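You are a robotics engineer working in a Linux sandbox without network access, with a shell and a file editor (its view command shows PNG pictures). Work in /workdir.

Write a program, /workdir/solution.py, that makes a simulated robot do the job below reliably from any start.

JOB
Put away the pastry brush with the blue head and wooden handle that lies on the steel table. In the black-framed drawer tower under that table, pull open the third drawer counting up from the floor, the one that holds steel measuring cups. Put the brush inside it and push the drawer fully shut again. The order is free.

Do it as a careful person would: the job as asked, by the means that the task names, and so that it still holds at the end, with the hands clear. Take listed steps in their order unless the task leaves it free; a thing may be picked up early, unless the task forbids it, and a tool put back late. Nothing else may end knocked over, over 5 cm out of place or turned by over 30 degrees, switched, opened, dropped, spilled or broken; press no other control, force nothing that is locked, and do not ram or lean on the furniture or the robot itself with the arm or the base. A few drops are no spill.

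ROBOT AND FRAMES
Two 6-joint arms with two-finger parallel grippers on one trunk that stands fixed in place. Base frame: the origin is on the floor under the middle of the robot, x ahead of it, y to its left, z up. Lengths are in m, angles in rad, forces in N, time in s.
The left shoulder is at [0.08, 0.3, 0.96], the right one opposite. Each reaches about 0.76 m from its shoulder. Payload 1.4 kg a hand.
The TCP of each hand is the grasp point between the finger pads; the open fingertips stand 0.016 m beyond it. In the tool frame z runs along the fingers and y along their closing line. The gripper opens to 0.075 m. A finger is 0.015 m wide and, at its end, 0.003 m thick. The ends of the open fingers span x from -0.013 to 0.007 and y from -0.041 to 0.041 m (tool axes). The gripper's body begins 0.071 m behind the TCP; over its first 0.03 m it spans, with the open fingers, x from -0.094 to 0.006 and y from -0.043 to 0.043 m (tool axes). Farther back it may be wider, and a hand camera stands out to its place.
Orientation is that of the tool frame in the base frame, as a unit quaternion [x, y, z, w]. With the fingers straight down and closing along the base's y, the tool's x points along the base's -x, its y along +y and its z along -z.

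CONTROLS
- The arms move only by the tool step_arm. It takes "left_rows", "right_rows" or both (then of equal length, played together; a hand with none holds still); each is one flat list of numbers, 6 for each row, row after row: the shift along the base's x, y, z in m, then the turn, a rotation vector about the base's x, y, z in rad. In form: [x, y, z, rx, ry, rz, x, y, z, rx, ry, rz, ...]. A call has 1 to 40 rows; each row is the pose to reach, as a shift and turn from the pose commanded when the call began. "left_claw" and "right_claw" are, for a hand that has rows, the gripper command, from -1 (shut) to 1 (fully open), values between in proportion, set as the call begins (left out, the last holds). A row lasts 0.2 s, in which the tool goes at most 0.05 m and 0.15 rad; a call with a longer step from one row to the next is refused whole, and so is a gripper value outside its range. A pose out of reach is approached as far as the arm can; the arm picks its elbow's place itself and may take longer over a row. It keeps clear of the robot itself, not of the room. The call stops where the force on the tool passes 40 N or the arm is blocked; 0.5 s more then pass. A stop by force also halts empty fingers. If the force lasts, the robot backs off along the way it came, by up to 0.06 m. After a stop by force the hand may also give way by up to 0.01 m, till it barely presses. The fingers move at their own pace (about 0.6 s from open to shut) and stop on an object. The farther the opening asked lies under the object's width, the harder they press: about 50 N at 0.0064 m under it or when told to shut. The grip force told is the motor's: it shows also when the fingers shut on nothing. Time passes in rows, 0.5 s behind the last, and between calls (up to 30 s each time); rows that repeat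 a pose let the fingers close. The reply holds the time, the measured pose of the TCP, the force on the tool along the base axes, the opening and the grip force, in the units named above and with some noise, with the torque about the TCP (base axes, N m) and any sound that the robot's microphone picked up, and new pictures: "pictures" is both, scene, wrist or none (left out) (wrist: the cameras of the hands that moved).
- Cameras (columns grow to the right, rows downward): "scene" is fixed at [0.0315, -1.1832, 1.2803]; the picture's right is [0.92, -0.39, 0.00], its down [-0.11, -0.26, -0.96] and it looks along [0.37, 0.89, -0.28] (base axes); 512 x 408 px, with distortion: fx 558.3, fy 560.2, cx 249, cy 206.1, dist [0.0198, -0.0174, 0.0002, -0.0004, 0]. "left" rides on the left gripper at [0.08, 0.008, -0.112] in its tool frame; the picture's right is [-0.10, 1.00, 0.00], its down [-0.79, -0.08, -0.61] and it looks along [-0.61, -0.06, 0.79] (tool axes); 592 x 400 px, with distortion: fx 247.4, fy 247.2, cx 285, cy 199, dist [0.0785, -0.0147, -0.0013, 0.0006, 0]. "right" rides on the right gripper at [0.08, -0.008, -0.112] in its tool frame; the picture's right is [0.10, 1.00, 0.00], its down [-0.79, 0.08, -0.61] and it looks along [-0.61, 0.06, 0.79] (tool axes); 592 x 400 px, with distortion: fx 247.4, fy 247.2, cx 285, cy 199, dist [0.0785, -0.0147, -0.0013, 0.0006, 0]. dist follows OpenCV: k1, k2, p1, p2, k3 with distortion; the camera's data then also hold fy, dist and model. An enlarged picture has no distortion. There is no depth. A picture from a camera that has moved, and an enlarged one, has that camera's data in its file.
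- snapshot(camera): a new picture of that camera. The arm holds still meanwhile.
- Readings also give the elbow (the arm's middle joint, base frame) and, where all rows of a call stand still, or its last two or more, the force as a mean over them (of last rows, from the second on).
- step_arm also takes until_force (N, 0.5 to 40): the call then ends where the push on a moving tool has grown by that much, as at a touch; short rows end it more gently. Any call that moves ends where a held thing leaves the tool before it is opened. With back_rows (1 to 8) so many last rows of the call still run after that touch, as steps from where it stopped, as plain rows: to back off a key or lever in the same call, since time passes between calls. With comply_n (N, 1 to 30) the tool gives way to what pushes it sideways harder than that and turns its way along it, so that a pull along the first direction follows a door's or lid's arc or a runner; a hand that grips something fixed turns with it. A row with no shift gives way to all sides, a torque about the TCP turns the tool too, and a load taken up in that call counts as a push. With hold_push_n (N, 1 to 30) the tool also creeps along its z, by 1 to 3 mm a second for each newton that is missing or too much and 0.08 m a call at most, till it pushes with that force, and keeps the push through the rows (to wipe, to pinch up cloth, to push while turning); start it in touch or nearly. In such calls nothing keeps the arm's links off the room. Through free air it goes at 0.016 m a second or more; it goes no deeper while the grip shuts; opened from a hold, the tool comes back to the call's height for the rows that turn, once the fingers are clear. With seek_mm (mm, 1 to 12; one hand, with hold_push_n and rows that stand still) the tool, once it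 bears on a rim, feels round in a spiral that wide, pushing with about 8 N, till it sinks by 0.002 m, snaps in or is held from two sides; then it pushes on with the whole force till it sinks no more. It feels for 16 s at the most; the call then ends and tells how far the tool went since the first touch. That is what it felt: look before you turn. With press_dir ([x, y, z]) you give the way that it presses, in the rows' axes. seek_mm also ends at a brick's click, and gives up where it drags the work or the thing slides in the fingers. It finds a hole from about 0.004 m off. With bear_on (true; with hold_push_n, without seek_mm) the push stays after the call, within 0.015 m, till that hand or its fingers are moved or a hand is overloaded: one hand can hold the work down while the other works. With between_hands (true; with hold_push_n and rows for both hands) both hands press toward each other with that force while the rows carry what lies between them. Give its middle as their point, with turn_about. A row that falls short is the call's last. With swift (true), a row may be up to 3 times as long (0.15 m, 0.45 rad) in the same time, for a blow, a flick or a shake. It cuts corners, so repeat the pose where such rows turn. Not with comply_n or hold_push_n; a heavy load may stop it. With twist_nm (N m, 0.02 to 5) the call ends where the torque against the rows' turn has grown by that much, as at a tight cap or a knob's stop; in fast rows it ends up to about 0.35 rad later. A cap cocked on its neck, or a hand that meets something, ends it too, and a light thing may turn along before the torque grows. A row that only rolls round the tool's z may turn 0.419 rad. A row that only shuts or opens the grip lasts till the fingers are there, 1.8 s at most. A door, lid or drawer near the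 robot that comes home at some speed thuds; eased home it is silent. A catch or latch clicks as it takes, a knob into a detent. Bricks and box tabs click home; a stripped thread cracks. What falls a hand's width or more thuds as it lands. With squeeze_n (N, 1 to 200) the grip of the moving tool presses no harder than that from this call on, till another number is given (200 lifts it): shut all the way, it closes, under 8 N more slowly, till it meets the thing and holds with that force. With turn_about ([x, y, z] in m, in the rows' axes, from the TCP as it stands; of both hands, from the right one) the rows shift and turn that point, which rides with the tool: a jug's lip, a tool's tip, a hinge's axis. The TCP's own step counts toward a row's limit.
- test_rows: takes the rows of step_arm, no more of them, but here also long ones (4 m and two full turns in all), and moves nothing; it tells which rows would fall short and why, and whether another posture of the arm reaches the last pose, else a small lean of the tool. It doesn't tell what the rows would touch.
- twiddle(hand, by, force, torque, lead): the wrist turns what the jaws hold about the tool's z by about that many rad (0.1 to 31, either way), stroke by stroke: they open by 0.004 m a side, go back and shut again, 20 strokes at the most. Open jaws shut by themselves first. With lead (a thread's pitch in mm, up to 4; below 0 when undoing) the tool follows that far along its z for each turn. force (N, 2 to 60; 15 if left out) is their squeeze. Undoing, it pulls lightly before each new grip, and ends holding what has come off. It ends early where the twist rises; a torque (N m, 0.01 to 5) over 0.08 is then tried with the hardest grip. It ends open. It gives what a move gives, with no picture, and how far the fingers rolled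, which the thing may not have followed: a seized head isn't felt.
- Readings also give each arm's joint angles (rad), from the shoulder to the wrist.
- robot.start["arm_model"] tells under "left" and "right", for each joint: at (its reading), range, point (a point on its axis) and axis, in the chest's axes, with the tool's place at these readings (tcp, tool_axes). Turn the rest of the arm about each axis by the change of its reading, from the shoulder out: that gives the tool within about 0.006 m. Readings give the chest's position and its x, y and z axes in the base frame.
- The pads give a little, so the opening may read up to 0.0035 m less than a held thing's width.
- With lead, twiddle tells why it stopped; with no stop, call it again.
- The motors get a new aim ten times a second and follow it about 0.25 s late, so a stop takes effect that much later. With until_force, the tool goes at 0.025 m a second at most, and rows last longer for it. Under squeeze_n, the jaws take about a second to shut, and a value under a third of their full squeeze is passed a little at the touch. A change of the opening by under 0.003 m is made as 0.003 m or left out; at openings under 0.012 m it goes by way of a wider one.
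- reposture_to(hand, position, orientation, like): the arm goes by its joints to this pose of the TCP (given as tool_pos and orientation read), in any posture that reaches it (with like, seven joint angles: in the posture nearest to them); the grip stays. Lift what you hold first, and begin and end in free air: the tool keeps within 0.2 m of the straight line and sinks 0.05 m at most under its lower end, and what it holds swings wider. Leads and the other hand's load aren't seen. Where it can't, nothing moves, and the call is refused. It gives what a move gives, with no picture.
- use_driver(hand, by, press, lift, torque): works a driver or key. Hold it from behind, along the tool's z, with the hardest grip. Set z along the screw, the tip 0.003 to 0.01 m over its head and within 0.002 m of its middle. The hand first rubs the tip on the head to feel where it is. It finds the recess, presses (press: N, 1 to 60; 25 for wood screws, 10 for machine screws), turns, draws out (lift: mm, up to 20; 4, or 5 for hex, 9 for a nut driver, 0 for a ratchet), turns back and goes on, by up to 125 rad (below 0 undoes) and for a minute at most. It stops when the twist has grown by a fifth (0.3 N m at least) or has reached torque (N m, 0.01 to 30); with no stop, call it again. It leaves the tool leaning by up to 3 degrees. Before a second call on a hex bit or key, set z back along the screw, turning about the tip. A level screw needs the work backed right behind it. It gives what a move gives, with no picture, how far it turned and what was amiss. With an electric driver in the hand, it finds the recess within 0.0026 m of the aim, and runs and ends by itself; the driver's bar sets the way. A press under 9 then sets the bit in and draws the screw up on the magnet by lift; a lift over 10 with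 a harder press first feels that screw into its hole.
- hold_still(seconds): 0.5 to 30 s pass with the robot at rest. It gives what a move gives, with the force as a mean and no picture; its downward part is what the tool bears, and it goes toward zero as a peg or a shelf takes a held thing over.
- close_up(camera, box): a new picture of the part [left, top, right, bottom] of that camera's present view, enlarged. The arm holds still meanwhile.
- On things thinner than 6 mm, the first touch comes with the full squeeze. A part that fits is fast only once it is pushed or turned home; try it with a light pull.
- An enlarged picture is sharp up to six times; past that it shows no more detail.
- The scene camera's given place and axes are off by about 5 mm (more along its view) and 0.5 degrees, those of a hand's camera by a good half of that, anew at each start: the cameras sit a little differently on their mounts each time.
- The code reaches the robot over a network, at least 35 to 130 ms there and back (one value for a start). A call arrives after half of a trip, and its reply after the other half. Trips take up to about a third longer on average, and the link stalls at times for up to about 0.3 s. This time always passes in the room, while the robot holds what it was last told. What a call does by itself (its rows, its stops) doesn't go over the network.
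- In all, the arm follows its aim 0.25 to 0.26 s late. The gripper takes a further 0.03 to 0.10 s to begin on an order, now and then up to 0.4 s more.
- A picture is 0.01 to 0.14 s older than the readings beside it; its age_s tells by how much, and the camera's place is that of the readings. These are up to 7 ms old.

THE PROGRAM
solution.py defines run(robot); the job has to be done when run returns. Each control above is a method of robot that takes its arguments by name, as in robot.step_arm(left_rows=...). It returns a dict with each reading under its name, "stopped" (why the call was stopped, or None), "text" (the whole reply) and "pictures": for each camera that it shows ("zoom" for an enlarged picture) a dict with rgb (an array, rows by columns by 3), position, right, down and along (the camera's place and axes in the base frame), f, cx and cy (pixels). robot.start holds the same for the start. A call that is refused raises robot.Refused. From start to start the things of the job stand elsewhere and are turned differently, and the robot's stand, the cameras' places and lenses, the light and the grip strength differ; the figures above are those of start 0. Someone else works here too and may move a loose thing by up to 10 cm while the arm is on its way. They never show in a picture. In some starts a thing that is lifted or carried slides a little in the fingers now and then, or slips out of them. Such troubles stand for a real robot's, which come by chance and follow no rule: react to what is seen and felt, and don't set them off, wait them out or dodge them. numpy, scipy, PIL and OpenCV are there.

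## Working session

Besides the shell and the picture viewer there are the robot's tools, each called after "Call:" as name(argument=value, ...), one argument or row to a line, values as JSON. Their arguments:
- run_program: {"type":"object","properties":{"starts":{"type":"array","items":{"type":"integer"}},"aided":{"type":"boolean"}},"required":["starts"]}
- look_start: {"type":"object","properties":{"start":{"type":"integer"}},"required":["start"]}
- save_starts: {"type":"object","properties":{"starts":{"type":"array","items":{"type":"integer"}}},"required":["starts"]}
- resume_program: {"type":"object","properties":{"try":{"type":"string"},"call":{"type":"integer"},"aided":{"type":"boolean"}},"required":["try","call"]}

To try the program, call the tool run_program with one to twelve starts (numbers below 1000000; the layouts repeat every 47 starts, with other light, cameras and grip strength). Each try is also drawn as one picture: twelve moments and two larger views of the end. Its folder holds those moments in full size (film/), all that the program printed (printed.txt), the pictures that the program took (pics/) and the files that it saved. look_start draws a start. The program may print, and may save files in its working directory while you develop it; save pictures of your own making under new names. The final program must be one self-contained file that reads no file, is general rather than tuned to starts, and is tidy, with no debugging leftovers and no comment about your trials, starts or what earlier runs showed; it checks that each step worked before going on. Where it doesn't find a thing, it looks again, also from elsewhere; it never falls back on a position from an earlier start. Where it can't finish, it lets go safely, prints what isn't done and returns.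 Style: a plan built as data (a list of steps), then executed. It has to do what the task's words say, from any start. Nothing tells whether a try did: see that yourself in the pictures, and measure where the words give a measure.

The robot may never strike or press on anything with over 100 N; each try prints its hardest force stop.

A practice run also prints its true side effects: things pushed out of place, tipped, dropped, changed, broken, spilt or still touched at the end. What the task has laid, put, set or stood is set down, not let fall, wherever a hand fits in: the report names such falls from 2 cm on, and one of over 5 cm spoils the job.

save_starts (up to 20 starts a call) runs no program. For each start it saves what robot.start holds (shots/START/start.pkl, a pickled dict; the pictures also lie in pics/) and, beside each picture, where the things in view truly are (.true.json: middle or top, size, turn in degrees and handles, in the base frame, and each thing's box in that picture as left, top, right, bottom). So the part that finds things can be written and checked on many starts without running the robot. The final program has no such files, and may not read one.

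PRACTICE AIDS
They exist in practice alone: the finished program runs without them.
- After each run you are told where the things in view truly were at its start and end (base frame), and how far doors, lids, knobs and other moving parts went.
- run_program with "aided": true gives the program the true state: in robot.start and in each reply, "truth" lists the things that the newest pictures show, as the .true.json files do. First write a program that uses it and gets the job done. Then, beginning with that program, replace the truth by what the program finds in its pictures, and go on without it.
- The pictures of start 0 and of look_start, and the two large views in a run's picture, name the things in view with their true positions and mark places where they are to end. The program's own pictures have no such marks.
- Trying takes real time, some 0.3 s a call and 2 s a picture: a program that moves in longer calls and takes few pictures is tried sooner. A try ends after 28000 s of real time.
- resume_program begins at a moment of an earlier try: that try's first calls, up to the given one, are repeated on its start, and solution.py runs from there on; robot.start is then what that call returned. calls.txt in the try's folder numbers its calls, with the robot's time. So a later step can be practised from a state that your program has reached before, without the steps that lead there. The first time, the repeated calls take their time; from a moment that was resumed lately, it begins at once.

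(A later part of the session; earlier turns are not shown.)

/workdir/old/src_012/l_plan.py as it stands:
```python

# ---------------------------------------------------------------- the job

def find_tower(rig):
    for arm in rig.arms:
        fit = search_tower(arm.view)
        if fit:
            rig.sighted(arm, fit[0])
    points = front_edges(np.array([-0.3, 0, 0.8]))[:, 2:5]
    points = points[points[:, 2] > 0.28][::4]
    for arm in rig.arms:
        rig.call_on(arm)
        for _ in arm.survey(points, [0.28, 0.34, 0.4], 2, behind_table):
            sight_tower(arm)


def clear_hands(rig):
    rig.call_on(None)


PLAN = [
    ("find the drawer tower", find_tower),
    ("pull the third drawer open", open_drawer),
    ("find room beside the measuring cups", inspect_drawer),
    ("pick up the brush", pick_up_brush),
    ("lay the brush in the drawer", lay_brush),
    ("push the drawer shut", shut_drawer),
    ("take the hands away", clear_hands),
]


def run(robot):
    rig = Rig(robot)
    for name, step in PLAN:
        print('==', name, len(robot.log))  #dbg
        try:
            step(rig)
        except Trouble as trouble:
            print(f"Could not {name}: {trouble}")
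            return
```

```bash
cd /workdir; cat src/f_arm.py src/g_motion.py
```

```text
# ---------------------------------------------------------------- the arms and what they could hit

UPPER_ARM, FOREARM, FOREARM_RISE, WRIST_LINK = 0.264, 0.245, 0.06, 0.0739
SHOULDER_OUT = 0.02                            # from the upright first joint to the shoulder
WRIST_TO_TCP = np.array([0.044, 0, 0.1663])    # tool axes
LEAST_ELBOW = 0.54                             # a straighter arm follows its commands badly
MOVING_JOINTS = [0, 1, 3, 4, 5, 6]
BENCH = np.array([[-0.3, -0.47, 0.795], [0.16, 0.47, 0.87]])


class Chain:
    """One arm's kinematics in the base frame.

    Joint angles q run along the last axis: swing, shoulder, elbow, wrist pitch, wrist
    yaw and roll, counted as for the right arm.
    """

    def __init__(self, start, hand):
        model = start["arm_model"][hand]
        self.signs = np.array([-SIDE[hand], 1, 1, 1, -SIDE[hand], -SIDE[hand]])
        self.base = np.r_[model["point"][0][:2], model["point"][1][2]] + start["chest position"]
        self.low, self.high = np.sort(self.counted(np.array(model["range"]).T), 0)

    def counted(self, readings):
        return (np.asarray(readings)[..., MOVING_JOINTS] - [0, 0, 0, 0, np.pi / 2, 0]) * self.signs

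    def frames(self, q):
        """The poses of the upper arm, the forearm, the wrist link and the tool."""
        swing, shoulder, elbow, pitch, yaw, roll = np.moveaxis(q, -1, 0)
        upper = Pose(self.base, euler("Z", swing)) @ Pose(SHOULDER_OUT * EX, euler("Y", shoulder))
        fore = upper @ Pose(UPPER_ARM * EZ, euler("Y", elbow))
        link = fore @ Pose([-FOREARM_RISE, 0, FOREARM], euler("Y", pitch))
        return upper, fore, link, link @ Pose(WRIST_LINK * EZ, euler("XZ", yaw, roll)) @ Pose(WRIST_TO_TCP)

    def tool(self, q):
        return self.frames(q)[-1]

    def joints(self, tool):
        """The joint angles for tool poses; the elbow comes out straight where they are out of reach."""
        x, z = tool.R[..., 0], tool.R[..., 2]
        wrist = tool.p - tool.R @ WRIST_TO_TCP - self.base
        swing = np.arctan2(wrist[..., 1], wrist[..., 0])
        out = np.stack([np.cos(swing), np.sin(swing), 0 * swing], -1)
        lean = np.arctan2(np.sum(z * out, -1), z[..., 2]) % (2 * np.pi)
        r = np.hypot(wrist[..., 0], wrist[..., 1]) - SHOULDER_OUT - WRIST_LINK * np.sin(lean)
        h = wrist[..., 2] - WRIST_LINK * np.cos(lean)
        a, b = UPPER_ARM, np.hypot(FOREARM, FOREARM_RISE)
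        bend = np.arccos(np.clip((r * r + h * h - a * a - b * b) / (2 * a * b), -1, 1))
        shoulder = np.arctan2(r, h) - np.arctan2(b * np.sin(bend), a + b * np.cos(bend))
        elbow = bend + np.arctan2(FOREARM_RISE, FOREARM)
        belly = np.cos(lean)[..., None] * out - np.sin(lean)[..., None] * EZ
        return np.stack([swing, shoulder, elbow, lean - shoulder - elbow,
                         np.arcsin(np.clip(np.sum(z * np.cross(out, EZ), -1), -1, 1)),
                         np.arctan2(np.sum(x * np.cross(z, belly), -1), np.sum(x * belly, -1))], -1)

    def slack(self, q):
        """How far the joints are from their limits, and the elbow from being stretched."""
        return np.minimum(np.minimum(q - self.low, self.high - q).min(-1), 0.25 * (q[..., 2] - LEAST_ELBOW))

    def arm_balls(self, q):
        """Balls (x, y, z, radius) that cover the arm from the upper arm to the wrist."""
        upper, fore, link, _ = self.frames(q)
        parts = [(upper, [[0, 0, z, 0.04] for z in (0.14, 0.18, 0.22, 0.264)]),
                 (fore, [[-0.03, 0, 0.02, 0.045]] + [[-0.06, 0, z, 0.038] for z in np.linspace(0.04, 0.245, 7)]),
                 (link, [[0, 0, 0.04, 0.036], [-0.058, 0, 0.07, 0.042]])]
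        return np.concatenate([carried(frame, np.array(balls)) for frame, balls in parts], -2)


def carried(pose, balls):
    centres = pose.place(balls[..., :3])
    return np.concatenate([centres, np.broadcast_to(balls[..., 3:], centres.shape[:-1] + (1,))], -1)


def finger_balls(opening):
    """Points along the edges of both fingers, as balls without radius, in tool axes."""
    edges = [(1, 5), (3, 6), (3, 8), (0, 4), (2, 6), (6, 8), (5, 8), (9, 10)]
    points = np.vstack([np.linspace(f[a], f[b], 8) for f in (finger(1, opening), finger(-1, opening))
                        for a, b in edges])
    return np.c_[points, np.zeros(len(points))]


def palm_balls():
    """Balls that cover the gripper's rail, motor and camera, in tool axes."""
    rail = [[x, y, -0.079, 0.008] for x in np.linspace(-0.086, -0.002, 5) for y in (-0.035, 0, 0.035)]
    motor = [[-0.044, 0, z, 0.031] for z in (-0.105, -0.135, -0.165)] + [[-0.08, 0, -0.098, 0.018]]
    camera = [[0.088, 0, -0.119, 0.021]] + [[x, 0, -0.125, 0.009] for x in (0, 0.02, 0.04, 0.06)]
    return np.array(rail + motor + camera)


def box_distance(balls, boxes):
    """The least gap between any ball and any box (low corner, high corner); below 0 they overlap."""
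    gaps = np.full(balls.shape[:-2], np.inf)
    for low, high in boxes:
        beyond = np.maximum(low - balls[..., :3], balls[..., :3] - high)
        distance = np.linalg.norm(np.maximum(beyond, 0), axis=-1) + np.minimum(beyond.max(-1), 0)
        gaps = np.minimum(gaps, (distance - balls[..., 3]).min(-1))
    return gaps


def table_boxes():
    return np.array([[[TABLE_FRONT, TABLE_RIGHT, TABLE_UNDER], [1.5, TABLE_LEFT, TABLE_TOP]]])


def room_boxes():
    """The neighbouring table, the tables' legs, and the trays with the mug."""
    return np.array([[[-0.11, -1.5, TABLE_UNDER], [1.5, -0.335, 0.925]],
                     [[-0.125, -1.5, 0], [1.5, -0.265, TABLE_UNDER]],
                     [[-0.125, 0.38, 0], [-0.06, 0.43, TABLE_UNDER]],
                     [[-0.115, 0.115, TABLE_TOP], [1.5, TABLE_LEFT, 0.93]],
                     [[0, 0.135, TABLE_TOP], [1.5, TABLE_LEFT, 1.0]]])


def bar_box(k, slide=0.0):
    z, x = BAR_HEIGHTS[k], -slide
    return [[x - BAR_OUT - BAR_RADIUS, -BAR_HALF, z - BAR_RADIUS], [x, BAR_HALF, z + BAR_RADIUS]]


def tower_boxes():
    """The tower and its bars, without the third drawer; what lies above that drawer comes first."""
    return np.array([[[-FRAME_PROUD, -0.178, FRONT_SPANS[THIRD][1]], [0.4, 0.178, TABLE_UNDER]], bar_box(3), bar_box(4),
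                     [[-FRAME_PROUD, -0.178, 0], [0.4, 0.178, DRAWER_FLOOR]], bar_box(0), bar_box(1),
                     [[-FRAME_PROUD, -0.178, 0], [0.4, -FRONT_HALF, TABLE_UNDER]],
                     [[-FRAME_PROUD, FRONT_HALF, 0], [0.4, 0.178, TABLE_UNDER]]])


def fixed_boxes():
    return np.vstack([table_boxes(), room_boxes(), tower_boxes()])


def drawer_block(slide):
    return np.array([[[-slide, -FRONT_HALF, FRONT_SPANS[THIRD][0]], [0.4, FRONT_HALF, DRAWER_RIM]]])


def drawer_walls(slide):
    inner = FRONT_HALF - DRAWER_WALL
    return np.array([[[-slide, -FRONT_HALF, 0.51], [DRAWER_WALL - slide, FRONT_HALF, DRAWER_RIM]],
                     [[-slide, -FRONT_HALF, 0.51], [0.4, -inner, DRAWER_RIM]],
                     [[-slide, inner, 0.51], [0.4, FRONT_HALF, DRAWER_RIM]], bar_box(THIRD, slide)])



# ---------------------------------------------------------------- moving

FULL_OPENING = 0.075
JOINT_LAG = np.array([0.004, 0.011, 0.006, 0.006, 0.006, 0.005])   # how far friction holds a joint back
OFFSET_SPREAD = np.radians([1.0, 1.5, 2.0, 2.5, 2.0, 4.0])         # how far a joint may be from its reading
FAST, SLOW = 0.035, 0.005                                          # m a row
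PALM = palm_balls()


def joint_line(a, b, step=0.04):
    return np.linspace(a, b, int(np.abs(b - a).max() / step) + 2)


def pose_line(a, b, count=12):
    share = np.linspace(0, 1, count)[:, None] * a.step_to(b)
    return Pose(a.p + share[:, :3], turn(share[:, 3:]) @ a.R)


class Arm:
    """One arm. Postures q are joint readings; poses are true ones in the tower's frame."""

    def __init__(self, rig, hand):
        self.rig, self.hand = rig, hand
        self.chain = Chain(rig.robot.start, hand)
        self.offsets = np.zeros(6)
        self.grip = None     # while it holds the brush: the tool's pose in the brush's frame
        self.read(rig.robot.start)
        self.home = self.aim = self.q
        self.view = View(rig.robot.start["pictures"][hand], self.reading, self.opening)

    def read(self, reply):
        self.reading = Pose(reply[self.hand + "_tool_pos"],
                            Rotation.from_quat(reply[self.hand + "_orientation"]).as_matrix())
        self.q = self.chain.joints(self.reading)
        self.opening = reply[self.hand + "_gripper_width"]
        self.force = np.array(reply[self.hand + "_ft_force"]) @ self.rig.tower.R  #dbg

    def tool(self, q=None):
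        return self.rig.tower.inverse() @ self.chain.tool((self.q if q is None else q) + self.offsets)

    def base(self):
        return (self.rig.tower.inverse() @ Pose(self.chain.base)).p

    def posture(self, tool):
        return self.chain.joints(self.rig.tower @ tool) - self.offsets

    def raised(self, tool, height):
        """The pose lifted: straight up, or somewhat toward the shoulder where the arm is nearly stretched."""
        slant = np.interp(self.posture(tool)[2], [0.8, 1.3], [0.45, 0])
        return tool.shifted(height * (EZ + slant * unit((self.base() - tool.p) * [1, 1, 0])))

    def slack(self, q):
        return np.minimum(self.chain.slack(q), self.chain.slack(q + self.offsets * np.eye(6)[2]))

    def body(self, q):
        """Balls that cover the arm and the palm, in the base frame."""
        true = q + self.offsets
        return np.concatenate([self.chain.arm_balls(true), carried(self.chain.tool(true), PALM)], -2)

    def tips(self):
        """Balls that cover the fingers and what they hold, in tool axes."""
        held = [] if self.grip is None else [carried(self.grip.inverse(), brush_balls())]
        return np.vstack([finger_balls(self.opening)[::2], *held])

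    def body_gap(self, q, boxes):
        """How clear the arm and palm stay of these boxes, the robot's bench and the joints' limits."""
        balls = self.body(q)
        return np.minimum.reduce([box_distance(carried(self.rig.tower.inverse(), balls), boxes),
                                  box_distance(balls, [BENCH]) - 0.005, 0.4 * self.slack(q)])

    def gap(self, q):
        """How clear the arm, its fingers and its load stay of everything, the other arm too."""
        tower, boxes = self.rig.tower, self.rig.obstacles()
        other = next(arm for arm in self.rig.arms if arm is not self)
        theirs = np.vstack([other.body(other.q), carried(tower @ other.tool(), other.tips()[::3])])
        tips = carried(self.tool(q), self.tips())
        mine = np.concatenate([self.body(q), carried(tower, tips[..., ::4, :])], -2)
        apart = np.linalg.norm(mine[..., None, :3] - theirs[:, :3], axis=-1) - mine[..., None, 3] - theirs[:, 3]
        return np.minimum.reduce([self.body_gap(q, boxes), box_distance(tips, boxes), apart.min((-1, -2)) - 0.025])

    def route(self, goal):
        """Postures to pass on a free way to the goal, or None. Only near its ends may it be narrow."""
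        ends = np.array([self.q, goal])
        end_places, end_gaps = self.tool(ends).p, self.gap(ends)

        def clear(q):
            away = np.linalg.norm(self.tool(q).p[:, None] - end_places, axis=-1)
            return np.all(self.gap(q) >= np.minimum((end_gaps - 0.006 + 0.08 * away).min(1), 0.035))

        def free(a, b):
            line = joint_line(a, b)
            return clear(line[::-5]) and clear(line)

        def link(tree, via):
            nearest = sorted(tree, key=lambda branch: np.abs(branch[-1] - via).sum() + len(branch))[:3]
            return next((branch for branch in nearest if free(branch[-1], via)), None)

        if free(self.q, goal):
            return [goal]
        trees, routes = ([[self.q]], [[goal]]), []
        for spread in np.linspace(0.08, 0.9, 900):
            via = self.q + (goal - self.q) * self.rig.chance.random() + spread * self.rig.chance.normal(size=6)
            if not clear(via[None]):
                continue
            links = [link(tree, via) for tree in trees]
            if all(links):
                routes.append(links[0] + [via] + links[1][::-1])
            if len(routes) > 3:
                break
            for tree, branch in zip(trees, links):
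                if branch:
                    tree.append(branch + [via])
        return min(routes, key=lambda route: np.abs(np.diff(route, axis=0)).sum())[1:] if routes else None

    def step(self, aims, **options):
        """One call of step_arm, with a row for each of these postures."""
        origin = self.chain.tool(self.aim)
        rows = [float(number) for q in aims for number in origin.step_to(self.chain.tool(q))]
        reply = self.rig.robot.step_arm(**{self.hand + "_rows": rows}, **options)
        self.read(reply)
        self.aim = self.q if reply["stopped"] else aims[-1]
        if self.grip is not None and (self.opening < 0.008 or "left the tool" in (reply["stopped"] or "")):
            self.grip = None
            raise Slip(self)
        return reply

    def play(self, postures, pace, **options):
        """Go through these postures, easing in and out and leading each joint by its lag.

        Gives why it stopped, or None.
        """
        fine = np.vstack([joint_line(a, b, 0.002) for a, b in zip([self.q, *postures], postures)])
        lead, aims = np.clip(self.aim - self.q, -2 * JOINT_LAG, 2 * JOINT_LAG), [self.aim]
        for q, move in zip(fine, np.diff(fine, axis=0, prepend=fine[:1])):
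            lead = lead + np.sign(move) * np.clip(JOINT_LAG - np.sign(move) * lead, 0, 3 * np.abs(move))
            aims.append(q + lead)
        poses = self.chain.tool(np.array(aims))
        turns = np.linalg.norm(turn_of(poses.R[1:] @ np.swapaxes(poses.R[:-1], 1, 2)), axis=1)
        effort = np.maximum(np.linalg.norm(np.diff(poses.p, axis=0), axis=1) / pace, turns / min(0.11, 8 * pace))
        done = np.r_[0, np.cumsum(effort + 1e-9)]
        sizes = np.r_[0.5, np.ones(int(done[-1])), 0.5, 0.25, 0]
        marks = np.cumsum(sizes) / sizes.sum() * done[-1]
        rows = np.stack([np.interp(marks, done, joint) for joint in np.transpose(aims)], 1)
        for first in range(0, len(rows), 40):
            stopped = self.step(rows[first:first + 40], **options)["stopped"]
            if stopped:
                return stopped
        return None

    def travel(self, goal):
        """Go to a posture by a free way."""
        route = self.route(goal)
        if route is None:
            raise Trouble(f"the {self.hand} arm finds no free way")
        stopped = self.play(route, FAST)
        if stopped:
            raise Trouble(stopped)

    def slide_to(self, tool, pace=SLOW, **options):
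        """Move the tool in a straight line. Gives why it stopped, or None."""
        return self.play(self.posture(pose_line(self.tool(), tool))[1:], pace, **options)

    def glide(self, tool, pace=SLOW):
        """Move the tool in a straight line, where nothing should stop it."""
        stopped = self.slide_to(tool, pace)
        if stopped:
            raise Trouble(stopped)

    def settle(self, tool):
        """Go to a pose in free air and correct what the joints' friction leaves over."""
        for within in (0.0015, 0.0015, 0.002, 0.003, 0.003):
            self.glide(tool, 2 * SLOW)
            if np.linalg.norm(self.tool().p - tool.p) < within:
                return

    def set_jaws(self, opening):
        """Open or shut the fingers while the arm stands still."""
        claw = float(np.clip(2 * opening / FULL_OPENING - 1, -1, 1))
        self.step([self.aim] * 3, **{self.hand + "_claw": claw})

    def look(self):
        reply = self.step([self.aim], pictures="wrist")
        self.view = View(reply["pictures"][self.hand], self.reading, self.opening)
        return self.view

    def sees(self, tools, points):
        """Which of these points the camera has in view from each of these poses."""
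        local = tools.inverse().place(points)
        ahead = (local - self.view.mount.p) @ self.view.mount.R[:, 2] > 0.05
        return ahead & self.view.shows(self.view.project(local, Pose(np.zeros(3))))

    def survey(self, points, distances, count, hidden=None, steep=0.3):
        """Bring the camera to up to count places from which it sees these points, those least seen first."""
        self.rig.call_on(self)
        self.set_jaws(FULL_OPENING)
        middle = points.mean(0)
        heading = self.posture(Pose(middle, euler("Y", np.pi)))[0] - self.rig.tower.yaw
        yaw, pitch, roll, distance = grid(heading + np.radians([-30, -15, 0, 15, 30]), np.radians(range(30, 106, 12)),
                                          np.radians(range(-90, 91, 30)), distances)
        behind = -self.view.mount.p - distance[:, None] * unit(np.array([-0.33, 0, 1]))
        tools = Pose(middle, euler("ZYZ", yaw, np.pi / 2 + pitch, roll)) @ Pose(behind)
        postures = self.posture(tools)
        usable = self.slack(postures) > 0.1
        usable[usable] = self.gap(postures[usable]) > 0.04
        tools, postures, distance = tools[usable], postures[usable], distance[usable]
        seen = self.sees(tools, points)
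        eyes = (tools @ self.view.mount).p
        if hidden:
            seen &= ~np.array([hidden(points, eye) for eye in eyes], bool).reshape(seen.shape)
        merit = steep * unit(eyes - middle)[:, 2] - 0.6 * distance
        wanted = np.ones(len(points))
        for _ in range(min(count, len(postures))):
            best = np.argmax(seen @ wanted / wanted.sum() + merit - 0.03 * np.abs(postures - self.q).sum(1))
            wanted[seen[best]] *= 0.3
            merit -= 0.5 * (np.linalg.norm(eyes - eyes[best], axis=1) < 0.08)
            self.travel(postures[best])
            yield


class Rig:
    """The robot, and what it has found out about the room."""

    def __init__(self, robot):
        self.robot, self.chance = robot, np.random.default_rng(0)
        self.tower = Pose(3 * EX)   # in the base frame; far off till it is seen
        self.sightings = []
        self.slide = 0.0            # how far the third drawer stands out
        self.cups = None            # circles on the open drawer's floor
        self.spots = None           # where the brush could lie beside them
        self.room = {}              # for each hand and carrying grip, its room to spare in the drawer
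        self.brush = None           # its pose where it was last seen on the table
        self.taken_at = None        # the tool's pose where it last pinched the brush
        self.arms = [Arm(self, hand) for hand in SIDE]

    def obstacles(self):
        return np.vstack([fixed_boxes(), drawer_block(self.slide), [bar_box(THIRD, self.slide)]])

    def nearest_first(self, points):
        return sorted(self.arms, key=lambda arm: np.linalg.norm(arm.base() - points.mean(0)))

    def call_on(self, worker):
        """Send every other arm back to where it began."""
        for arm in self.arms:
            if arm is not worker and np.abs(arm.q - arm.home).max() > 0.08:
                arm.travel(arm.home)

    def sighted(self, arm, tool):
        """Note the true pose that a picture gave, and fit the tower's place and the joints' offsets anew."""
        if not self.sightings:
            yaw = (arm.reading @ tool.inverse()).yaw
            self.tower = flat_pose(*(arm.reading.p - euler("Z", yaw) @ tool.p)[:2], 0, yaw)
        far = np.linalg.norm((tool @ arm.view.mount).p - [0, 0, 0.6])
        self.sightings.append((arm, arm.q, tool, np.repeat([0.001 + 0.03 * far ** 2, 0.005 + 0.04 * far ** 2], 3)))
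        before = self.tower

        def unpack(x):
            return flat_pose(*(before.p[:2] + x[:2]), 0, before.yaw + x[2]), dict(zip(self.arms, (x[3:9], x[9:])))

        def misfit(x):
            tower, offsets = unpack(x)
            seen = [(tower.inverse() @ a.chain.tool(q + offsets[a])).step_to(pose) / doubt
                    for a, q, pose, doubt in self.sightings]
            tips = [(a.chain.tool(a.home + offsets[a]).p - a.chain.tool(a.home).p) / 0.004 for a in self.arms]
            return np.concatenate(seen + tips)

        self.tower, offsets = unpack(solve(misfit, np.zeros(15), np.r_[1, 1, 1, OFFSET_SPREAD, OFFSET_SPREAD], 1, 8))
        for a in self.arms:
            a.offsets = offsets[a]
```

```bash
cd /workdir; cat src/h_drawer.py src/i_grips.py
```

```text
# ---------------------------------------------------------------- working the drawer

PULL, OPEN_ENOUGH, SHUT_ENOUGH = 0.278, 0.24, 0.005

# Where the hand may meet the shut drawer, with which point (tool axes), and how far the fingers are open.
Hold = namedtuple("Hold", "spots contact opening")
BY_BAR = Hold([np.array([-BAR_OUT, y, BAR_HEIGHTS[THIRD]]) for y in (-0.05, -0.03, 0, 0.03, 0.05)],
              np.array([-0.002, 0, 0.005]), 0.032)
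BY_FRONT = Hold([np.array([0, y, z]) for y in (-0.115, 0.115) for z in (0.565, 0.59)], np.array([0, 0, 0.018]), 0.002)


class Stroke:
    """An arm's way along the drawer's travel. The hand pitches down as it comes out from under the table."""

    def __init__(self, arm, hold, spot, facing, skew, pitches):
        self.arm, self.hold, self.spot = arm, hold, spot
        self.facing, self.skew, self.pitches = facing, skew, pitches

    def tool(self, slide, off=0):
        """The tool's pose at the drawer when that is so far out; with off = 1, drawn back from it."""
        share = np.clip(slide / PULL, 0, 1)
        pitch = self.pitches[0] + (self.pitches[1] - self.pitches[0]) * share
        axes = euler("YZ", pitch, self.skew) @ np.c_[EY, EZ, EX] @ euler("Z", np.pi * self.facing)
        contact = self.hold.contact + np.multiply.outer(off * (0.06 - 0.025 * share), EZ)
        return Pose(self.spot - np.multiply.outer(slide, EX), axes) @ Pose(-contact)

    def slide(self):
        """How far out the drawer is, if the hand is at its spot."""
        return self.spot[0] - (self.arm.tool() @ Pose(self.hold.contact)).p[0]


def plan_stroke(rig, hold, first, last, least_gap):
    """The stroke between two slides that keeps clearest of the furniture and the joints' limits, or None."""
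    slides, offs = np.r_[first, np.linspace(first, last, 7), last], np.r_[1, np.zeros(7), 1]
    pitches = np.radians(np.arange(10, 76, 5))
    inner, outer = grid(np.arange(len(pitches)), np.arange(len(pitches)))
    profiles = np.rint(inner[:, None] + np.outer(outer - inner, np.clip(slides / PULL, 0, 1))).astype(int)
    awkward = 0.01 * pitches[inner] + 0.004 * np.abs(pitches[outer] - pitches[inner])
    fingers = finger_balls(hold.opening)
    fingers = fingers[fingers[:, 2] < -0.008]
    best, best_score = None, -1
    for arm, spot, facing, skew in product(rig.arms, hold.spots, (0, 1), np.radians(np.arange(-45, 46, 4.5))):
        tools = Stroke(arm, hold, spot, facing, skew, [pitches[:, None]] * 2).tool(slides, offs)
        q = arm.posture(tools)
        if (arm.slack(q) > 0).any(0).all():
            with_drawer = tools.shifted(np.outer(slides, EX))
            gaps = np.minimum.reduce([
                arm.body_gap(q, fixed_boxes()), box_distance(carried(tools, fingers), fixed_boxes()) + 0.012,
                box_distance(carried(with_drawer, PALM), [bar_box(THIRD), *drawer_block(0)]) + 0.012,
                box_distance(carried(with_drawer, fingers), drawer_block(0)) + 0.028])
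            gaps = np.minimum(gaps[profiles, np.arange(len(slides))].min(1), 0.04)
            scores = np.where(gaps > least_gap, gaps - awkward - 0.01 * abs(skew) - 0.02 * abs(spot[1]), -1)
            k = np.argmax(scores)
            if scores[k] > best_score:
                best, best_score = Stroke(arm, hold, spot, facing, skew, pitches[[inner[k], outer[k]]]), scores[k]
                rig.dbg = gaps[k]  #dbg
    if best: print('stroke', best.arm.hand, best.spot, best.facing, np.degrees(best.skew), np.degrees(best.pitches), round(rig.dbg, 3))  #dbg
    return best


def sight_tower(arm, slide_doubt=1e-4):
    """Look at the tower from where the hand is, and note how far the third drawer stands out.

    Gives the pose in which the tower appears to this hand, or None.
    """
    view, rig = arm.look(), arm.rig
    guesses = [(rig.slide, 1), (rig.slide, 2)]
    if slide_doubt > 0.005:
        guesses += [(slide, 1) for slide in np.arange(0, PULL, 0.02)]
    fits = []
    for slide, scale in guesses:
        fits.append(fit_tower(view, arm.tool(), slide, np.r_[[0.01 * scale] * 3, [0.04] * 3, slide_doubt],
                              [20, 14] * (scale - 1) + [14, 10, 8, 6, 4, 3, 2]))
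        if fits[-1].share > 0.78:
            break
    else:
        fits += search_tower(view) if rig.slide == 0 else []
    fit = max(fits, key=lambda fit: fit.share * min(fit.count, 60))
    print('  sight', arm.hand, len(fits), fit.count, round(fit.share, 2), round(fit.slide, 4), arm.tool().step_to(fit.tool) * np.repeat([1000, 57.3], 3))  #dbg
    note(arm, 'tower', None, fit=(fit.tool.p, fit.tool.R), fslide=fit.slide, count=fit.count, share=fit.share)  #dbg
    if fit.count < 30 or fit.share < 0.7:
        return None
    rig.sighted(arm, fit.tool)
    if slide_doubt > 0.001:
        rig.slide = max(fit.slide, 0)
    return arm.tool() @ fit.tool.inverse()


def find_tower(rig):
    """Find the tower from where the hands are, then see it from near by with each, to learn their joints' offsets."""
    for roll, arm in product((0, 0.6, -0.6), rig.arms):
        if roll and rig.sightings:
            break
        if roll:
            arm.play([arm.home + [0, 0, 0, 0, 0, roll]], FAST)
        for fit in search_tower(arm.look() if roll else arm.view):
            rig.sighted(arm, fit.tool)
    if not rig.sightings:
        raise Trouble("no drawer tower is to be seen")
    points = front_edges(np.array([-0.3, 0, 0.8]))[:, 2:5]
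    points = points[points[:, 2] > 0.28][::4]

    def hidden(points, eye):
        return behind_table(points, eye) | (unit(points - eye)[:, 0] < 0.45)

    for arm in rig.arms:
        seen = 0
        for _ in arm.survey(points, [0.28, 0.34, 0.4], 4, hidden):
            seen += sight_tower(arm) is not None
            if seen == 2:
                break
    if len(rig.sightings) < 3:
        raise Trouble("the tower is not to be made out from near by")


def look_into_drawer(rig):
    """Look down at the third drawer from one place after another. Yields each view with the tool's true pose."""
    x, y = grid(np.linspace(0.02, 0.2, 5), np.linspace(-0.13, 0.13, 6))
    points = np.c_[x - max(rig.slide, OPEN_ENOUGH), y, 0 * x + 0.54]
    for arm in rig.nearest_first(points):
        for _ in arm.survey(points, [0.26, 0.32, 0.38], 2, steep=0.6):
            tower = sight_tower(arm, 0.01)
            if tower is not None:
                yield arm.view, tower.inverse() @ arm.tool()


def approach(stroke):
    """Bring the hand before its spot on the drawer."""
    if stroke is None:
        raise Trouble("neither arm can follow the drawer's travel")
    arm, rig = stroke.arm, stroke.arm.rig
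    rig.call_on(arm)
    arm.set_jaws(stroke.hold.opening)
    arm.travel(arm.posture(stroke.tool(rig.slide + 0.012 * (stroke.hold is BY_FRONT), 1)))
    return arm


def let_go(stroke):
    """Open the fingers if they are on the bar, and draw the hand back from the drawer."""
    arm = stroke.arm
    arm.set_jaws(stroke.hold.opening)
    arm.slide_to(arm.tool().backed(0.035), 0.01)


def take_bar(stroke):
    """Grip the bar from just before it. Gives the pose in which the tower appears to the hand."""
    arm, rig = stroke.arm, stroke.arm.rig
    tower = sight_tower(arm, 0.01 if rig.slide else 0.0001)
    if tower is None and rig.slide < 0.05:
        raise Trouble("the drawer's bar is not to be made out from close by")
    tower = tower or Pose(np.zeros(3))
    grip = tower @ stroke.tool(rig.slide)
    arm.settle(grip.backed(0.025))
    stopped = arm.slide_to(grip)
    print(' at', arm.tool().step_to(grip) * 1000, arm.force)  #dbg
    if not stopped:
        arm.set_jaws(0)
    print(' gripped', arm.opening, arm.tool().step_to(grip) * 1000, arm.force)  #dbg
    if not 0.006 < arm.opening < 0.014:
        let_go(stroke)
        raise Trouble("the fingers missed the bar")
    return tower


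def open_drawer(rig):
    stroke = plan_stroke(rig, BY_BAR, rig.slide, PULL, 0)
    arm = approach(stroke)
    tower = take_bar(stroke)
    before = stroke.slide()
    arm.play(arm.posture(tower @ stroke.tool(np.linspace(rig.slide, PULL, 27)[1:])), 0.014)
    rig.slide += stroke.slide() - before
    print(' pulled', rig.slide, arm.opening, arm.force)  #dbg
    let_go(stroke)


def shut_drawer(rig):
    """Push the drawer till it stops, by its front or else by its bar, and look whether it is flush."""
    stroke = plan_stroke(rig, BY_FRONT, rig.slide, 0, 0.018) or plan_stroke(rig, BY_BAR, rig.slide, 0, 0)
    arm = approach(stroke)
    tower = take_bar(stroke) if stroke.hold is BY_BAR else Pose(np.zeros(3))
    way = np.linspace(rig.slide + 0.01 * (stroke.hold is BY_FRONT), 0.018, 25)
    stopped = arm.play(arm.posture(tower @ stroke.tool(way)), 0.012)
    if not stopped:
        felt = arm.slide_to(tower @ stroke.tool(-0.018), 0.004, until_force=18)
        print(' home', stroke.slide(), arm.force, (felt or '')[:70])  #dbg
    rig.slide = max(stroke.slide(), 0)
    let_go(stroke)
    arm.glide(stroke.tool(rig.slide + 0.005, 1), 0.012)
    if sight_tower(arm, 0.01) is None and next(look_into_drawer(rig), None) is None:
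        raise Trouble("the drawer's front is not to be made out")
    if rig.slide > SHUT_ENOUGH:
        raise Trouble(f"the drawer still stands out by {rig.slide:.3f} m")


# ---------------------------------------------------------------- grips, and where each can lay the brush down

PINCH_POINT = np.array([0.002, 0, 0.011])      # tool axes
RELEASE_GAP = 0.01                             # how much wider than the brush the fingers open in the drawer
CUP_GRACE = 0.004                              # the loose cups give way to a graze
DESCENT = np.linspace(0, 0.12, 7)


def tips_at(points, axes, opening):
    """Tool poses with the pads' ends over these points and the lowest fingertip level with them."""
    x, y, z = np.moveaxis(axes[..., 2, :], -1, 0)
    reach = axes @ PINCH_POINT
    reach[..., 2] = np.minimum(0.007 * x, -0.008 * x) - np.abs(y) * (opening / 2 + 0.003) + 0.016 * z
    return Pose(points - reach, axes)


class Pinches:
    """Ways to pinch the lying brush near one end, the fingers pointing down and toward the other end.

    skew turns the hand about the upright and tilt about the brush's length; tools are in the brush's frame.
    """

    def __init__(self, stations, pitches, skews=(0,), tilts=(0,)):
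        self.station, self.pitch, self.skew, self.tilt = grid(stations, *map(np.radians, (pitches, skews, tilts)))
        self.width = 2 * brush_half_width(self.station + 0.005)
        spare = np.where(self.tilt == 0, 0.024, 0.016)
        self.opening = self.width / np.cos(self.skew) + 0.015 * np.abs(np.tan(self.skew)) + spare
        axes = euler("ZXY", self.skew + np.pi * (self.station > 0), self.tilt, np.pi / 2 + self.pitch)
        self.tools = tips_at(np.outer(self.station, EX), axes, self.opening)


CARRYING = Pinches([-0.075, -0.05, 0.055, 0.078], range(45, 61, 5))
SHIFTING = Pinches([-0.09, -0.08, -0.06, -0.03, 0.053, 0.07, 0.083, 0.093], [26, 30, 34, 38, 41, 44, 47, 50, 55, 62],
                   range(-36, 37, 9), [-16, -8, 0, 8, 16])


def reach_gap(arm, tools):
    """How clear the arm and the palm stay at these poses; below 0 where they are out of reach."""
    q = arm.posture(tools)
    gaps = 0.4 * arm.slack(q)
    gaps[gaps > 0] = arm.body_gap(q[gaps > 0], arm.rig.obstacles())
    return gaps


def drawer_gap(rig, balls):
    """How clear these balls stay of the cups, the drawer's walls and the tower above it."""
    boxes = np.vstack([drawer_walls(rig.slide), tower_boxes()[:2]])
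    return np.minimum(cup_distance(balls, rig.cups) + CUP_GRACE, box_distance(balls, boxes))


def drawer_spots(rig):
    """Rows (x, y, yaw) where the brush would lie on the drawer's floor clear of the walls and the cups."""
    x, yaw, y = np.meshgrid(np.arange(0.034, 0.18, 0.012) - rig.slide, np.radians(np.arange(0, 360, 7.5)),
                            np.arange(-0.05, 0.051, 0.005), indexing="ij")
    gaps = drawer_gap(rig, carried(flat_pose(x, y, DRAWER_FLOOR, yaw), brush_balls()))
    return np.stack([x, y, yaw], -1)[(gaps > 0.008) & (gaps >= gaps.max(-1, keepdims=True) - 0.001)]


def best_placing(arm, grip, width, rounds):
    """Search the drawer for where this grip best lays the brush down.

    Gives the room to spare, the tool's pose and the way up from there (for each metre of height).
    """
    rig = arm.rig
    furniture = np.vstack([fixed_boxes(), drawer_walls(rig.slide)])
    brush, fingers = carried(grip.inverse(), brush_balls()), finger_balls(width + RELEASE_GAP)
    balls = np.vstack([brush, fingers, PALM])

    def judge(rows):
        """Rows are x, y, yaw, dip and roll of the brush, and the slant of its way down."""
        tools = Pose(rows[:, :3] * [1, 1, 0], euler("ZYX", *rows[:, 2:5].T)) @ grip
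        undersides = tools.place(brush[:, :3])[..., 2] - BRUSH_HEIGHT / 2
        lowest = np.minimum(undersides.min(1), tools.place(fingers[:, :3])[..., 2].min(1))
        tools = tools.shifted(np.outer(DRAWER_FLOOR - lowest, EZ))
        ups = EZ - rows[:, 5:] * unit(tools.R[..., 2] * [1, 1, 0])
        gaps = np.minimum(0.2 * arm.slack(arm.posture(tools)), 0.015)
        for height in DESCENT:
            live = gaps > -0.008
            at = tools[live].shifted(height * ups[live])
            gaps[live] = np.minimum.reduce([gaps[live], drawer_gap(rig, carried(at, balls)),
                                            arm.body_gap(arm.posture(at), furniture) - 0.002])
        fall = undersides.mean(1) - lowest
        return gaps - 0.15 * fall - np.maximum(fall - 0.012, 0) - np.abs(rows[:, 4:]) @ [0.006, 0.003], tools, ups

    def scattered(rows, count, spread):
        changes = rig.chance.normal(size=(count * len(rows), 6)) * [0.007, 0.006, 0.08, 0.06, 0.15, 0.1]
        return np.repeat(rows, count, 0) + spread * changes

    rows = np.c_[rig.spots, np.zeros((len(rig.spots), 2)), np.full(len(rig.spots), 0.15)]
    rows = np.vstack([rows, scattered(rows, rounds // 4, np.array([0.3, 0.3, 0.3, 1.3, 1.3, 1]))])
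    scores = judge(rows)[0]
    for spread in np.geomspace(1, 0.2, rounds):
        order = np.argsort(-scores)
        lengthwise = np.abs(np.cos(rows[order, 2])) > 0.7
        kept = np.r_[order[lengthwise][:5], order[~lengthwise][:3]]
        tried = scattered(rows[kept], 8, spread)
        rows, scores = np.vstack([rows[kept], tried]), np.r_[scores[kept], judge(tried)[0]]
    return [found[0] for found in judge(rows[[np.argmax(scores)]])]
```

```bash
cd /workdir; cat src/j_fetch.py src/k_place.py src/l_plan.py
```

```text
# ---------------------------------------------------------------- getting hold of the brush

TABLE_AREA = np.array([[TABLE_FRONT - 0.05, TABLE_RIGHT - 0.1], [0.45, 0.3]])
TIP_RISE = 0.003          # the fingertips meet the table this far above the fitted brush's underside
LOOK_RISE = 0.085


def sight_brush(arm):
    """Look for the brush on the table from where the hand is. Gives whether it was seen."""
    pose = search_brush(arm.look(), arm.tool(), TABLE_TOP, TABLE_AREA)
    note(arm, 'brush', pose)  #dbg
    if pose is not None:
        arm.rig.brush = pose
    return pose is not None


def find_brush(rig):
    """Look over the table from one place after another till the brush is seen."""
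    x, y = grid(np.linspace(-0.12, 0.24, 8), np.linspace(-0.31, 0.04, 8))
    points = np.c_[x, y, 0 * x + TABLE_TOP]
    for arm in rig.nearest_first(points):
        for _ in arm.survey(points, [0.35, 0.42, 0.5], 4, lambda p, eye: unit(eye - p)[:, 2] < 0.35, 0.6):
            if sight_brush(arm):
                return
    raise Trouble("the brush is not to be seen on the table")


def leave_brush(arm):
    """Let go, rise and look where the brush lies now."""
    if arm.grip is not None:
        arm.grip = None
        arm.set_jaws(arm.opening + 0.02)
    low = arm.tool()
    arm.slide_to(arm.raised(low, 0.025), 0.008)
    arm.slide_to(arm.raised(low, LOOK_RISE), 0.015)
    if not sight_brush(arm):
        find_brush(arm.rig)


def hover(arm, grip, opening):
    """Bring the fingers close over their place at the brush. Gives whether the brush still lies as planned."""
    rig, planned = arm.rig, arm.rig.brush
    rig.call_on(arm)
    arm.set_jaws(opening)
    arm.travel(arm.posture(arm.raised(planned @ grip, LOOK_RISE)))
    if not sight_brush(arm):
        find_brush(rig)
        return False
    change = planned.step_to(rig.brush)
    reachable = reach_gap(arm, (rig.brush @ grip).shifted([TIP_RISE * EZ]))[0] > 0
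    if np.linalg.norm(change[:2]) > 0.03 or abs(change[5]) > 0.2 or not reachable:
        return False
    arm.settle(arm.raised(rig.brush @ grip, 0.032))
    pose, count, share = fit_brush(arm.look(), arm.tool(), rig.brush, [0.006, 0.006, 0.004, 0.012, 0.012, 0.05])
    note(arm, 'close', pose, count=count, share=share)  #dbg
    print('  close', count, round(share, 2), brush_match(arm.view, arm.tool(), rig.brush), rig.brush.step_to(pose) * np.repeat([1000, 57.3], 3))  #dbg
    if count > 14 and share > 0.5:
        rig.brush = pose
    elif brush_match(arm.view, arm.tool(), rig.brush) < 0.1:
        leave_brush(arm)
        return False
    return True


def touch_down(arm, tool):
    """Lower the fingertips till they just rest. Gives how far above the table they came to lie."""
    tool = tool.shifted(TIP_RISE * EZ)
    arm.settle(arm.raised(tool, 0.016))
    arm.slide_to(tool.shifted(-0.004 * EZ))
    print('  touch', arm.tool().step_to(tool) * np.repeat([1000, 57.3], 3), arm.force, 'elbow', arm.q[2])  #dbg
    return arm.tool().p[2] - tool.p[2]


def pinch(arm, pinches, k):
    """Pinch the brush where it lies. Gives whether the fingers hold it."""
    grip, opening = pinches.tools[k], pinches.opening[k]
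    print(f' pinch {arm.hand} station {pinches.station[k]} pitch/skew/tilt', np.degrees([pinches.pitch[k], pinches.skew[k], pinches.tilt[k]]))  #dbg
    if not hover(arm, grip, opening):
        return False
    if touch_down(arm, arm.rig.brush @ grip) < 0.007:
        arm.set_jaws(0)
        print('  closed', arm.opening, pinches.width[k])  #dbg
        if 0.6 * pinches.width[k] < arm.opening < opening - 0.008:
            squared = Pose(pinches.station[k] * EX)
            squared = squared @ Pose(np.zeros(3), euler("Z", -pinches.skew[k])) @ squared.inverse()
            arm.grip = squared @ arm.rig.brush.inverse() @ arm.tool()
            arm.rig.taken_at = arm.tool()
            return True
        arm.set_jaws(opening)
    leave_brush(arm)
    return False


def carrying_merit(arm, brushes):
    """For each pose of the brush and each carrying grip, how well it can be both taken and laid down."""
    room = arm.rig.room[arm.hand]
    good = np.flatnonzero(room >= max(r.max() for r in arm.rig.room.values()) - 0.005)
    merits = np.full((len(brushes.p), len(room)), -1.0)
    if len(good):
        gaps = reach_gap(arm, brushes[:, None] @ CARRYING.tools[good])
        merits[:, good] = np.where(gaps > 0.008, room[good] + 0.3 * np.minimum(gaps, 0.03) + 0.02, gaps - 0.008)
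    return merits


def shift_brush(arm, head_first):
    """Move the pinched brush low over the table to its edge, where a carrying grip can take it."""
    rig, start = arm.rig, arm.tool()
    x, y, heading = grid([TABLE_FRONT - 0.012, TABLE_FRONT + 0.015], np.arange(-0.26, 0.07, 0.03),
                         np.radians(np.arange(-50, 61, 10)))
    near_ends = flat_pose(x, y, rig.brush.p[2], heading)
    goals = near_ends @ Pose(0.09 * EX, euler("Z", np.pi * head_first))
    tools = goals @ arm.grip
    tools = tools.shifted(np.outer(start.p[2] - tools.p[:, 2], EZ))
    merits = np.max([carrying_merit(a, goals).max(1) + 0.003 * (a is arm) for a in rig.arms], 0)
    merits -= 0.02 * np.linalg.norm(tools.p - start.p, axis=1)
    merits[goals.p[:, 0] < TABLE_FRONT + 0.045] = -np.inf
    least = min(0.01, arm.body_gap(arm.q, rig.obstacles()) - 0.004)
    for k in np.argsort(-merits)[:np.isfinite(merits).sum()]:
        way = pose_line(start, tools[k])
        if (reach_gap(arm, way).min() > least
                and box_distance(carried(way[3:], arm.tips()), room_boxes()).min() > 0.012):
            print('  shift to', goals[k].p, np.degrees(goals[k].yaw), merits[k])  #dbg
            arm.glide(arm.raised(start, 0.01))
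            arm.glide(arm.raised(tools[k], 0.01), 0.012)
            arm.glide(tools[k])
            break
    leave_brush(arm)


def plan_shift(rig):
    """The best pinch for moving the brush on the table: its merit, the arm and its number."""
    gaps = np.array([reach_gap(arm, rig.brush @ SHIFTING.tools) for arm in rig.arms])
    merits = (1 + 10 * np.minimum(gaps, 0.02) - 0.8 * np.abs(SHIFTING.skew) - 1.5 * np.abs(SHIFTING.tilt)
              - 12 * np.maximum(np.abs(SHIFTING.station) - 0.08, 0))
    merits[gaps < 0.004] = -np.inf
    i, k = np.unravel_index(np.argmax(merits), merits.shape)
    return merits[i, k], rig.arms[i], k


def plan_rake(arm):
    """How best to reach over the brush with shut fingers and draw it nearer.

    Gives the merit, the arm, the tool's pose in the brush's frame and the pull.
    """
    brush = arm.rig.brush
    station, swerve, pitch, roll = grid([-0.078, -0.06, -0.03, 0, 0.03, 0.06, 0.078], np.radians(range(-30, 31, 10)),
                                        np.radians(range(25, 60, 3)), np.radians(range(-90, 91, 15)))
    met = brush.place(np.outer(station, EX))
    away = met - arm.base()
    heading = np.arctan2(away[:, 1], away[:, 0]) + swerve
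    way = np.c_[np.cos(heading), np.sin(heading), 0 * heading]
    across = np.abs(np.sin(heading - brush.yaw))
    beyond = (brush_half_width(station) + 0.012 - 0.006 * across) / np.maximum(across, 0.3) + 0.004
    tools = tips_at(met + beyond[:, None] * way, euler("ZYZ", heading, np.pi / 2 + pitch, roll), 0)
    slope = pitch - 0.31 * np.abs(np.sin(roll))
    margins = [(np.minimum(met[:, 0] - 0.025, brush.p[0] - 0.05) - TABLE_FRONT, way[:, 0]),
               (np.minimum(met[:, 1] - 0.05, brush.p[1] - 0.06) - TABLE_RIGHT, way[:, 1]),
               (0.06 - met[:, 1], -way[:, 1])]
    pull = np.minimum(np.min([margin / np.maximum(speed, 0.05) for margin, speed in margins], 0), 0.09)
    gaps = reach_gap(arm, tools)
    merit = (np.minimum(slope, 0.5) * across + 1.2 * np.abs(station) + 2 * pull + 3 * np.minimum(gaps, 0.02)
             + 0.7 - np.linalg.norm(away, axis=1))
    merit[(gaps < 0.005) | (pull < 0.03) | (across < 0.5) | (slope < 0.17)] = -np.inf
    best = np.argmax(merit)
    print(f' rake? {arm.hand} merit {merit[best]:.2f} station {station[best]} pull {pull[best]:.3f} gap {gaps[best]:.3f} across {across[best]:.2f} swerve/pitch/roll', np.degrees([swerve[best], pitch[best], roll[best]]))  #dbg
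    return merit[best], arm, brush.inverse() @ tools[best], -pull[best] * way[best]


def rake_brush(arm, grip, pull):
    if hover(arm, grip, 0.002):
        tool = arm.rig.brush @ grip
        height = touch_down(arm, tool)
        tool = tool.shifted((TIP_RISE + max(height - 0.008, -0.002)) * EZ)
        arm.play(arm.posture(pose_line(tool, tool.shifted(pull)))[1:], 0.008)
        print('  raked', arm.tool().step_to(tool.shifted(pull)) * 1000, arm.force)  #dbg
        leave_brush(arm)


def bring_nearer(rig, failures):
    """Shift or rake the brush toward the table's edge. Gives whether that could be begun as planned."""
    shift_merit, arm, k = plan_shift(rig)
    rake_merit, *rake = max(map(plan_rake, rig.arms), key=lambda plan: plan[0])
    print(' shift merit', shift_merit)  #dbg
    if max(shift_merit, rake_merit) == -np.inf:
        raise Trouble("the brush lies out of reach")
    if rake_merit > shift_merit - 0.15 * failures:
        rake_brush(*rake)
    elif pinch(arm, SHIFTING, k):
        shift_brush(arm, SHIFTING.station[k] > 0)
    else:
        return False
    return True


def put_back(rig):
    """If a hand still holds the brush, lay it down on the table where it was taken."""
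    for arm in rig.arms:
        if arm.grip is not None:
            if arm.tool().p[2] > rig.taken_at.p[2] + 0.02 or arm.tool().p[2] < TABLE_UNDER:
                arm.travel(arm.posture(arm.raised(rig.taken_at, 0.06)))
                arm.slide_to(rig.taken_at)
            leave_brush(arm)


def pick_up_brush(rig):
    """Take the brush with a grip that can lay it down in the drawer, bringing it nearer first where needed."""
    put_back(rig)
    find_brush(rig)
    failures = 0
    for _ in range(14):
        print('brush', rig.brush.p, np.degrees(rig.brush.yaw), truthb(rig))  #dbg
        merits = np.array([carrying_merit(arm, rig.brush[None])[0] for arm in rig.arms])
        i, k = np.unravel_index(np.argmax(merits), merits.shape)
        try:
            if merits[i, k] <= 0:
                failures = 0 if bring_nearer(rig, failures) else failures + 1
            elif pinch(rig.arms[i], CARRYING, k):
                rig.arms[i].glide(rig.arms[i].raised(rig.taken_at, 0.06), 0.008)
                return
        except Slip as slip:
            print("The brush slipped out of the fingers; looking for it again.")
            slip.arm.set_jaws(0.04)
            leave_brush(slip.arm)
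    raise Trouble("the fingers got no good hold of the brush")


# ---------------------------------------------------------------- laying it in the drawer

def inspect_drawer(rig):
    """See that the drawer is open and holds the cups, and work out how much room each grip has beside them."""
    for view, tool in look_into_drawer(rig):
        if rig.slide < OPEN_ENOUGH:
            raise Trouble(f"the drawer is only {rig.slide:.2f} m out")
        rig.cups = find_cups(view, tool, rig.slide)
        print('cups', (rig.cups + [rig.slide, 0, 0])[::5].ravel())  #dbg
        rig.spots = drawer_spots(rig) if len(rig.cups) else []
        if len(rig.spots):
            for arm in rig.arms:
                rig.room[arm.hand] = np.array([best_placing(arm, CARRYING.tools[k], width, 6)[0]
                                               for k, width in enumerate(CARRYING.width)])
            print({h: np.round(r * 1000).astype(int).tolist() for h, r in rig.room.items()})  #dbg
            return
    raise Trouble("no measuring cups with room beside them are to be seen")


def measure_grip(arm):
    """Fit how the brush sits between the fingers in the last picture. Gives how far its ends have moved."""
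    before, view, hand = arm.grip, arm.view, Pose(np.zeros(3))
    pivot, along = grid(np.radians(range(-40, 41, 2)), np.linspace(-0.03, 0.03, 13))
    grips = Pose(before.p + np.outer(along, EX), euler("Y", pivot) @ before.R)
    guess = grips[np.argmax(brush_match(view, hand, grips.inverse()) - 0.05 * np.abs(pivot) - np.abs(along))]
    outline = brush_outline((guess @ view.mount).p)
    x, expected, fits = track(view, view.warmth, lambda x: (guess.nudged(x), outline, True), np.zeros(6),
                              [0.006, 0.002, 0.002, 0.02, 0.06, 0.02], BRUSH_REACHES, 7)
    print('  grip', fits.sum(), expected.sum(), before.step_to(guess.nudged(x)) * np.repeat([1000, 57.3], 3), arm.opening, truthb(arm.rig))  #dbg
    note(arm, 'held', arm.tool() @ guess.nudged(x).inverse(), count=fits.sum(), share=fits.sum() / max(expected.sum(), 1))  #dbg
    if fits.sum() > max(18, 0.5 * expected.sum()):
        arm.grip = guess.nudged(x)
    ends = np.outer([-BRUSH_END, BRUSH_END], EX)
    return np.linalg.norm(before.inverse().place(ends) - arm.grip.inverse().place(ends), axis=1).max()


def lay_brush(rig):
    arm = next(arm for arm in rig.arms if arm.grip is not None)
    arm.look()
    measure_grip(arm)
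    for _ in range(4):
        room, tool, up = best_placing(arm, arm.grip, arm.opening, 24)
        print('place', round(room, 4), (tool @ arm.grip.inverse()).p + [rig.slide, 0, 0], Rotation.from_matrix((tool @ arm.grip.inverse()).R).as_euler('ZYX', True), up)  #dbg
        if room < 0:
            raise Trouble("there is no room for the hand as it holds the brush")
        arm.travel(arm.posture(tool.shifted(DESCENT[-1] * up)))
        tower = sight_tower(arm)
        if measure_grip(arm) < 0.005 and tower is not None:
            break
    tool = tool if tower is None else tower @ tool
    arm.settle(tool.shifted(DESCENT[-1] * up))
    try:
        arm.glide(tool.shifted(0.07 * up), 0.008)
        arm.settle(tool.shifted(0.06 * up))
        arm.glide(tool.shifted(-0.002 * up))
        print('  down', arm.tool().step_to(tool) * np.repeat([1000, 57.3], 3), arm.force, arm.opening)  #dbg
        arm.look(); note(arm, 'down', arm.tool() @ arm.grip.inverse(), plan=(tool.p, tool.R)); print('   ', truthb(rig))  #dbg
        if arm.tool().p[2] > tool.p[2] + 0.015:
            raise Trouble("the hand came to rest above the drawer's floor")
        arm.grip = None
        arm.set_jaws(arm.opening + RELEASE_GAP)
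    finally:
        arm.slide_to(tool.shifted((DESCENT[-1] + 0.01) * up), 0.012)


def check_brush(rig):
    """See that the brush lies in the drawer, low enough for it to shut."""
    if all(arm.grip is None for arm in rig.arms):
        for view, tool in look_into_drawer(rig):
            area = np.array([[-rig.slide, -FRONT_HALF], [0.05, FRONT_HALF]])
            for level in (DRAWER_FLOOR, (DRAWER_FLOOR + CUP_TOP) / 2, CUP_TOP):
                pose = search_brush(view, tool, level, area)
                if pose is not None:
                    print('  inside', level, pose.p + [rig.slide, 0, 0], np.degrees(pose.yaw), truthb(rig))  #dbg
                    return
    raise Trouble("the brush is not to be seen in the drawer")


# ---------------------------------------------------------------- the job

def clear_hands(rig):
    rig.call_on(None)


Step = namedtuple("Step", "name action after_trouble")

PLAN = [
    Step("find the drawer tower", find_tower, find_tower),
    Step("pull the third drawer open", open_drawer, open_drawer),
    Step("find room beside the measuring cups", inspect_drawer, open_drawer),
    Step("pick up the brush", pick_up_brush, check_brush),
    Step("lay the brush in the drawer", lay_brush, check_brush),
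    Step("see that the brush lies inside", check_brush, pick_up_brush),
    Step("push the drawer shut", shut_drawer, shut_drawer),
    Step("take the hands away", clear_hands, clear_hands),
]
MOST_TROUBLES = 8


def attempt(rig, name, action):
    """Carry out one step. Gives whether it worked."""
    print('==', name, len(rig.robot.log))  #dbg
    try:
        action(rig)
    except (Trouble, rig.robot.Refused) as trouble:
        print(f"Could not {name}: {trouble}.")
        return False
    return True


def give_up(rig, undone):
    """Leave things safe, and tell what is not done."""
    attempt(rig, "put the brush back on the table", put_back)
    if rig.slide > SHUT_ENOUGH and attempt(rig, "push the drawer shut", shut_drawer):
        undone = [step for step in undone if step.action is not shut_drawer]
    if attempt(rig, "take the hands away", clear_hands):
        undone = undone[:-1]
    print("Not done:", "; ".join(step.name for step in undone) or "nothing")


def run(robot):
    rig = Rig(robot)
    actions = [step.action for step in PLAN]
    at, troubles = 0, 0
    while at < len(PLAN):
        step = PLAN[at]
        if attempt(rig, step.name, step.action):
            at += 1
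            continue
        troubles += 1
        if troubles == MOST_TROUBLES:
            return give_up(rig, PLAN[at:])
        at = actions.index(step.after_trouble)
    print("The brush is in the third drawer, and the drawer is shut.")
```

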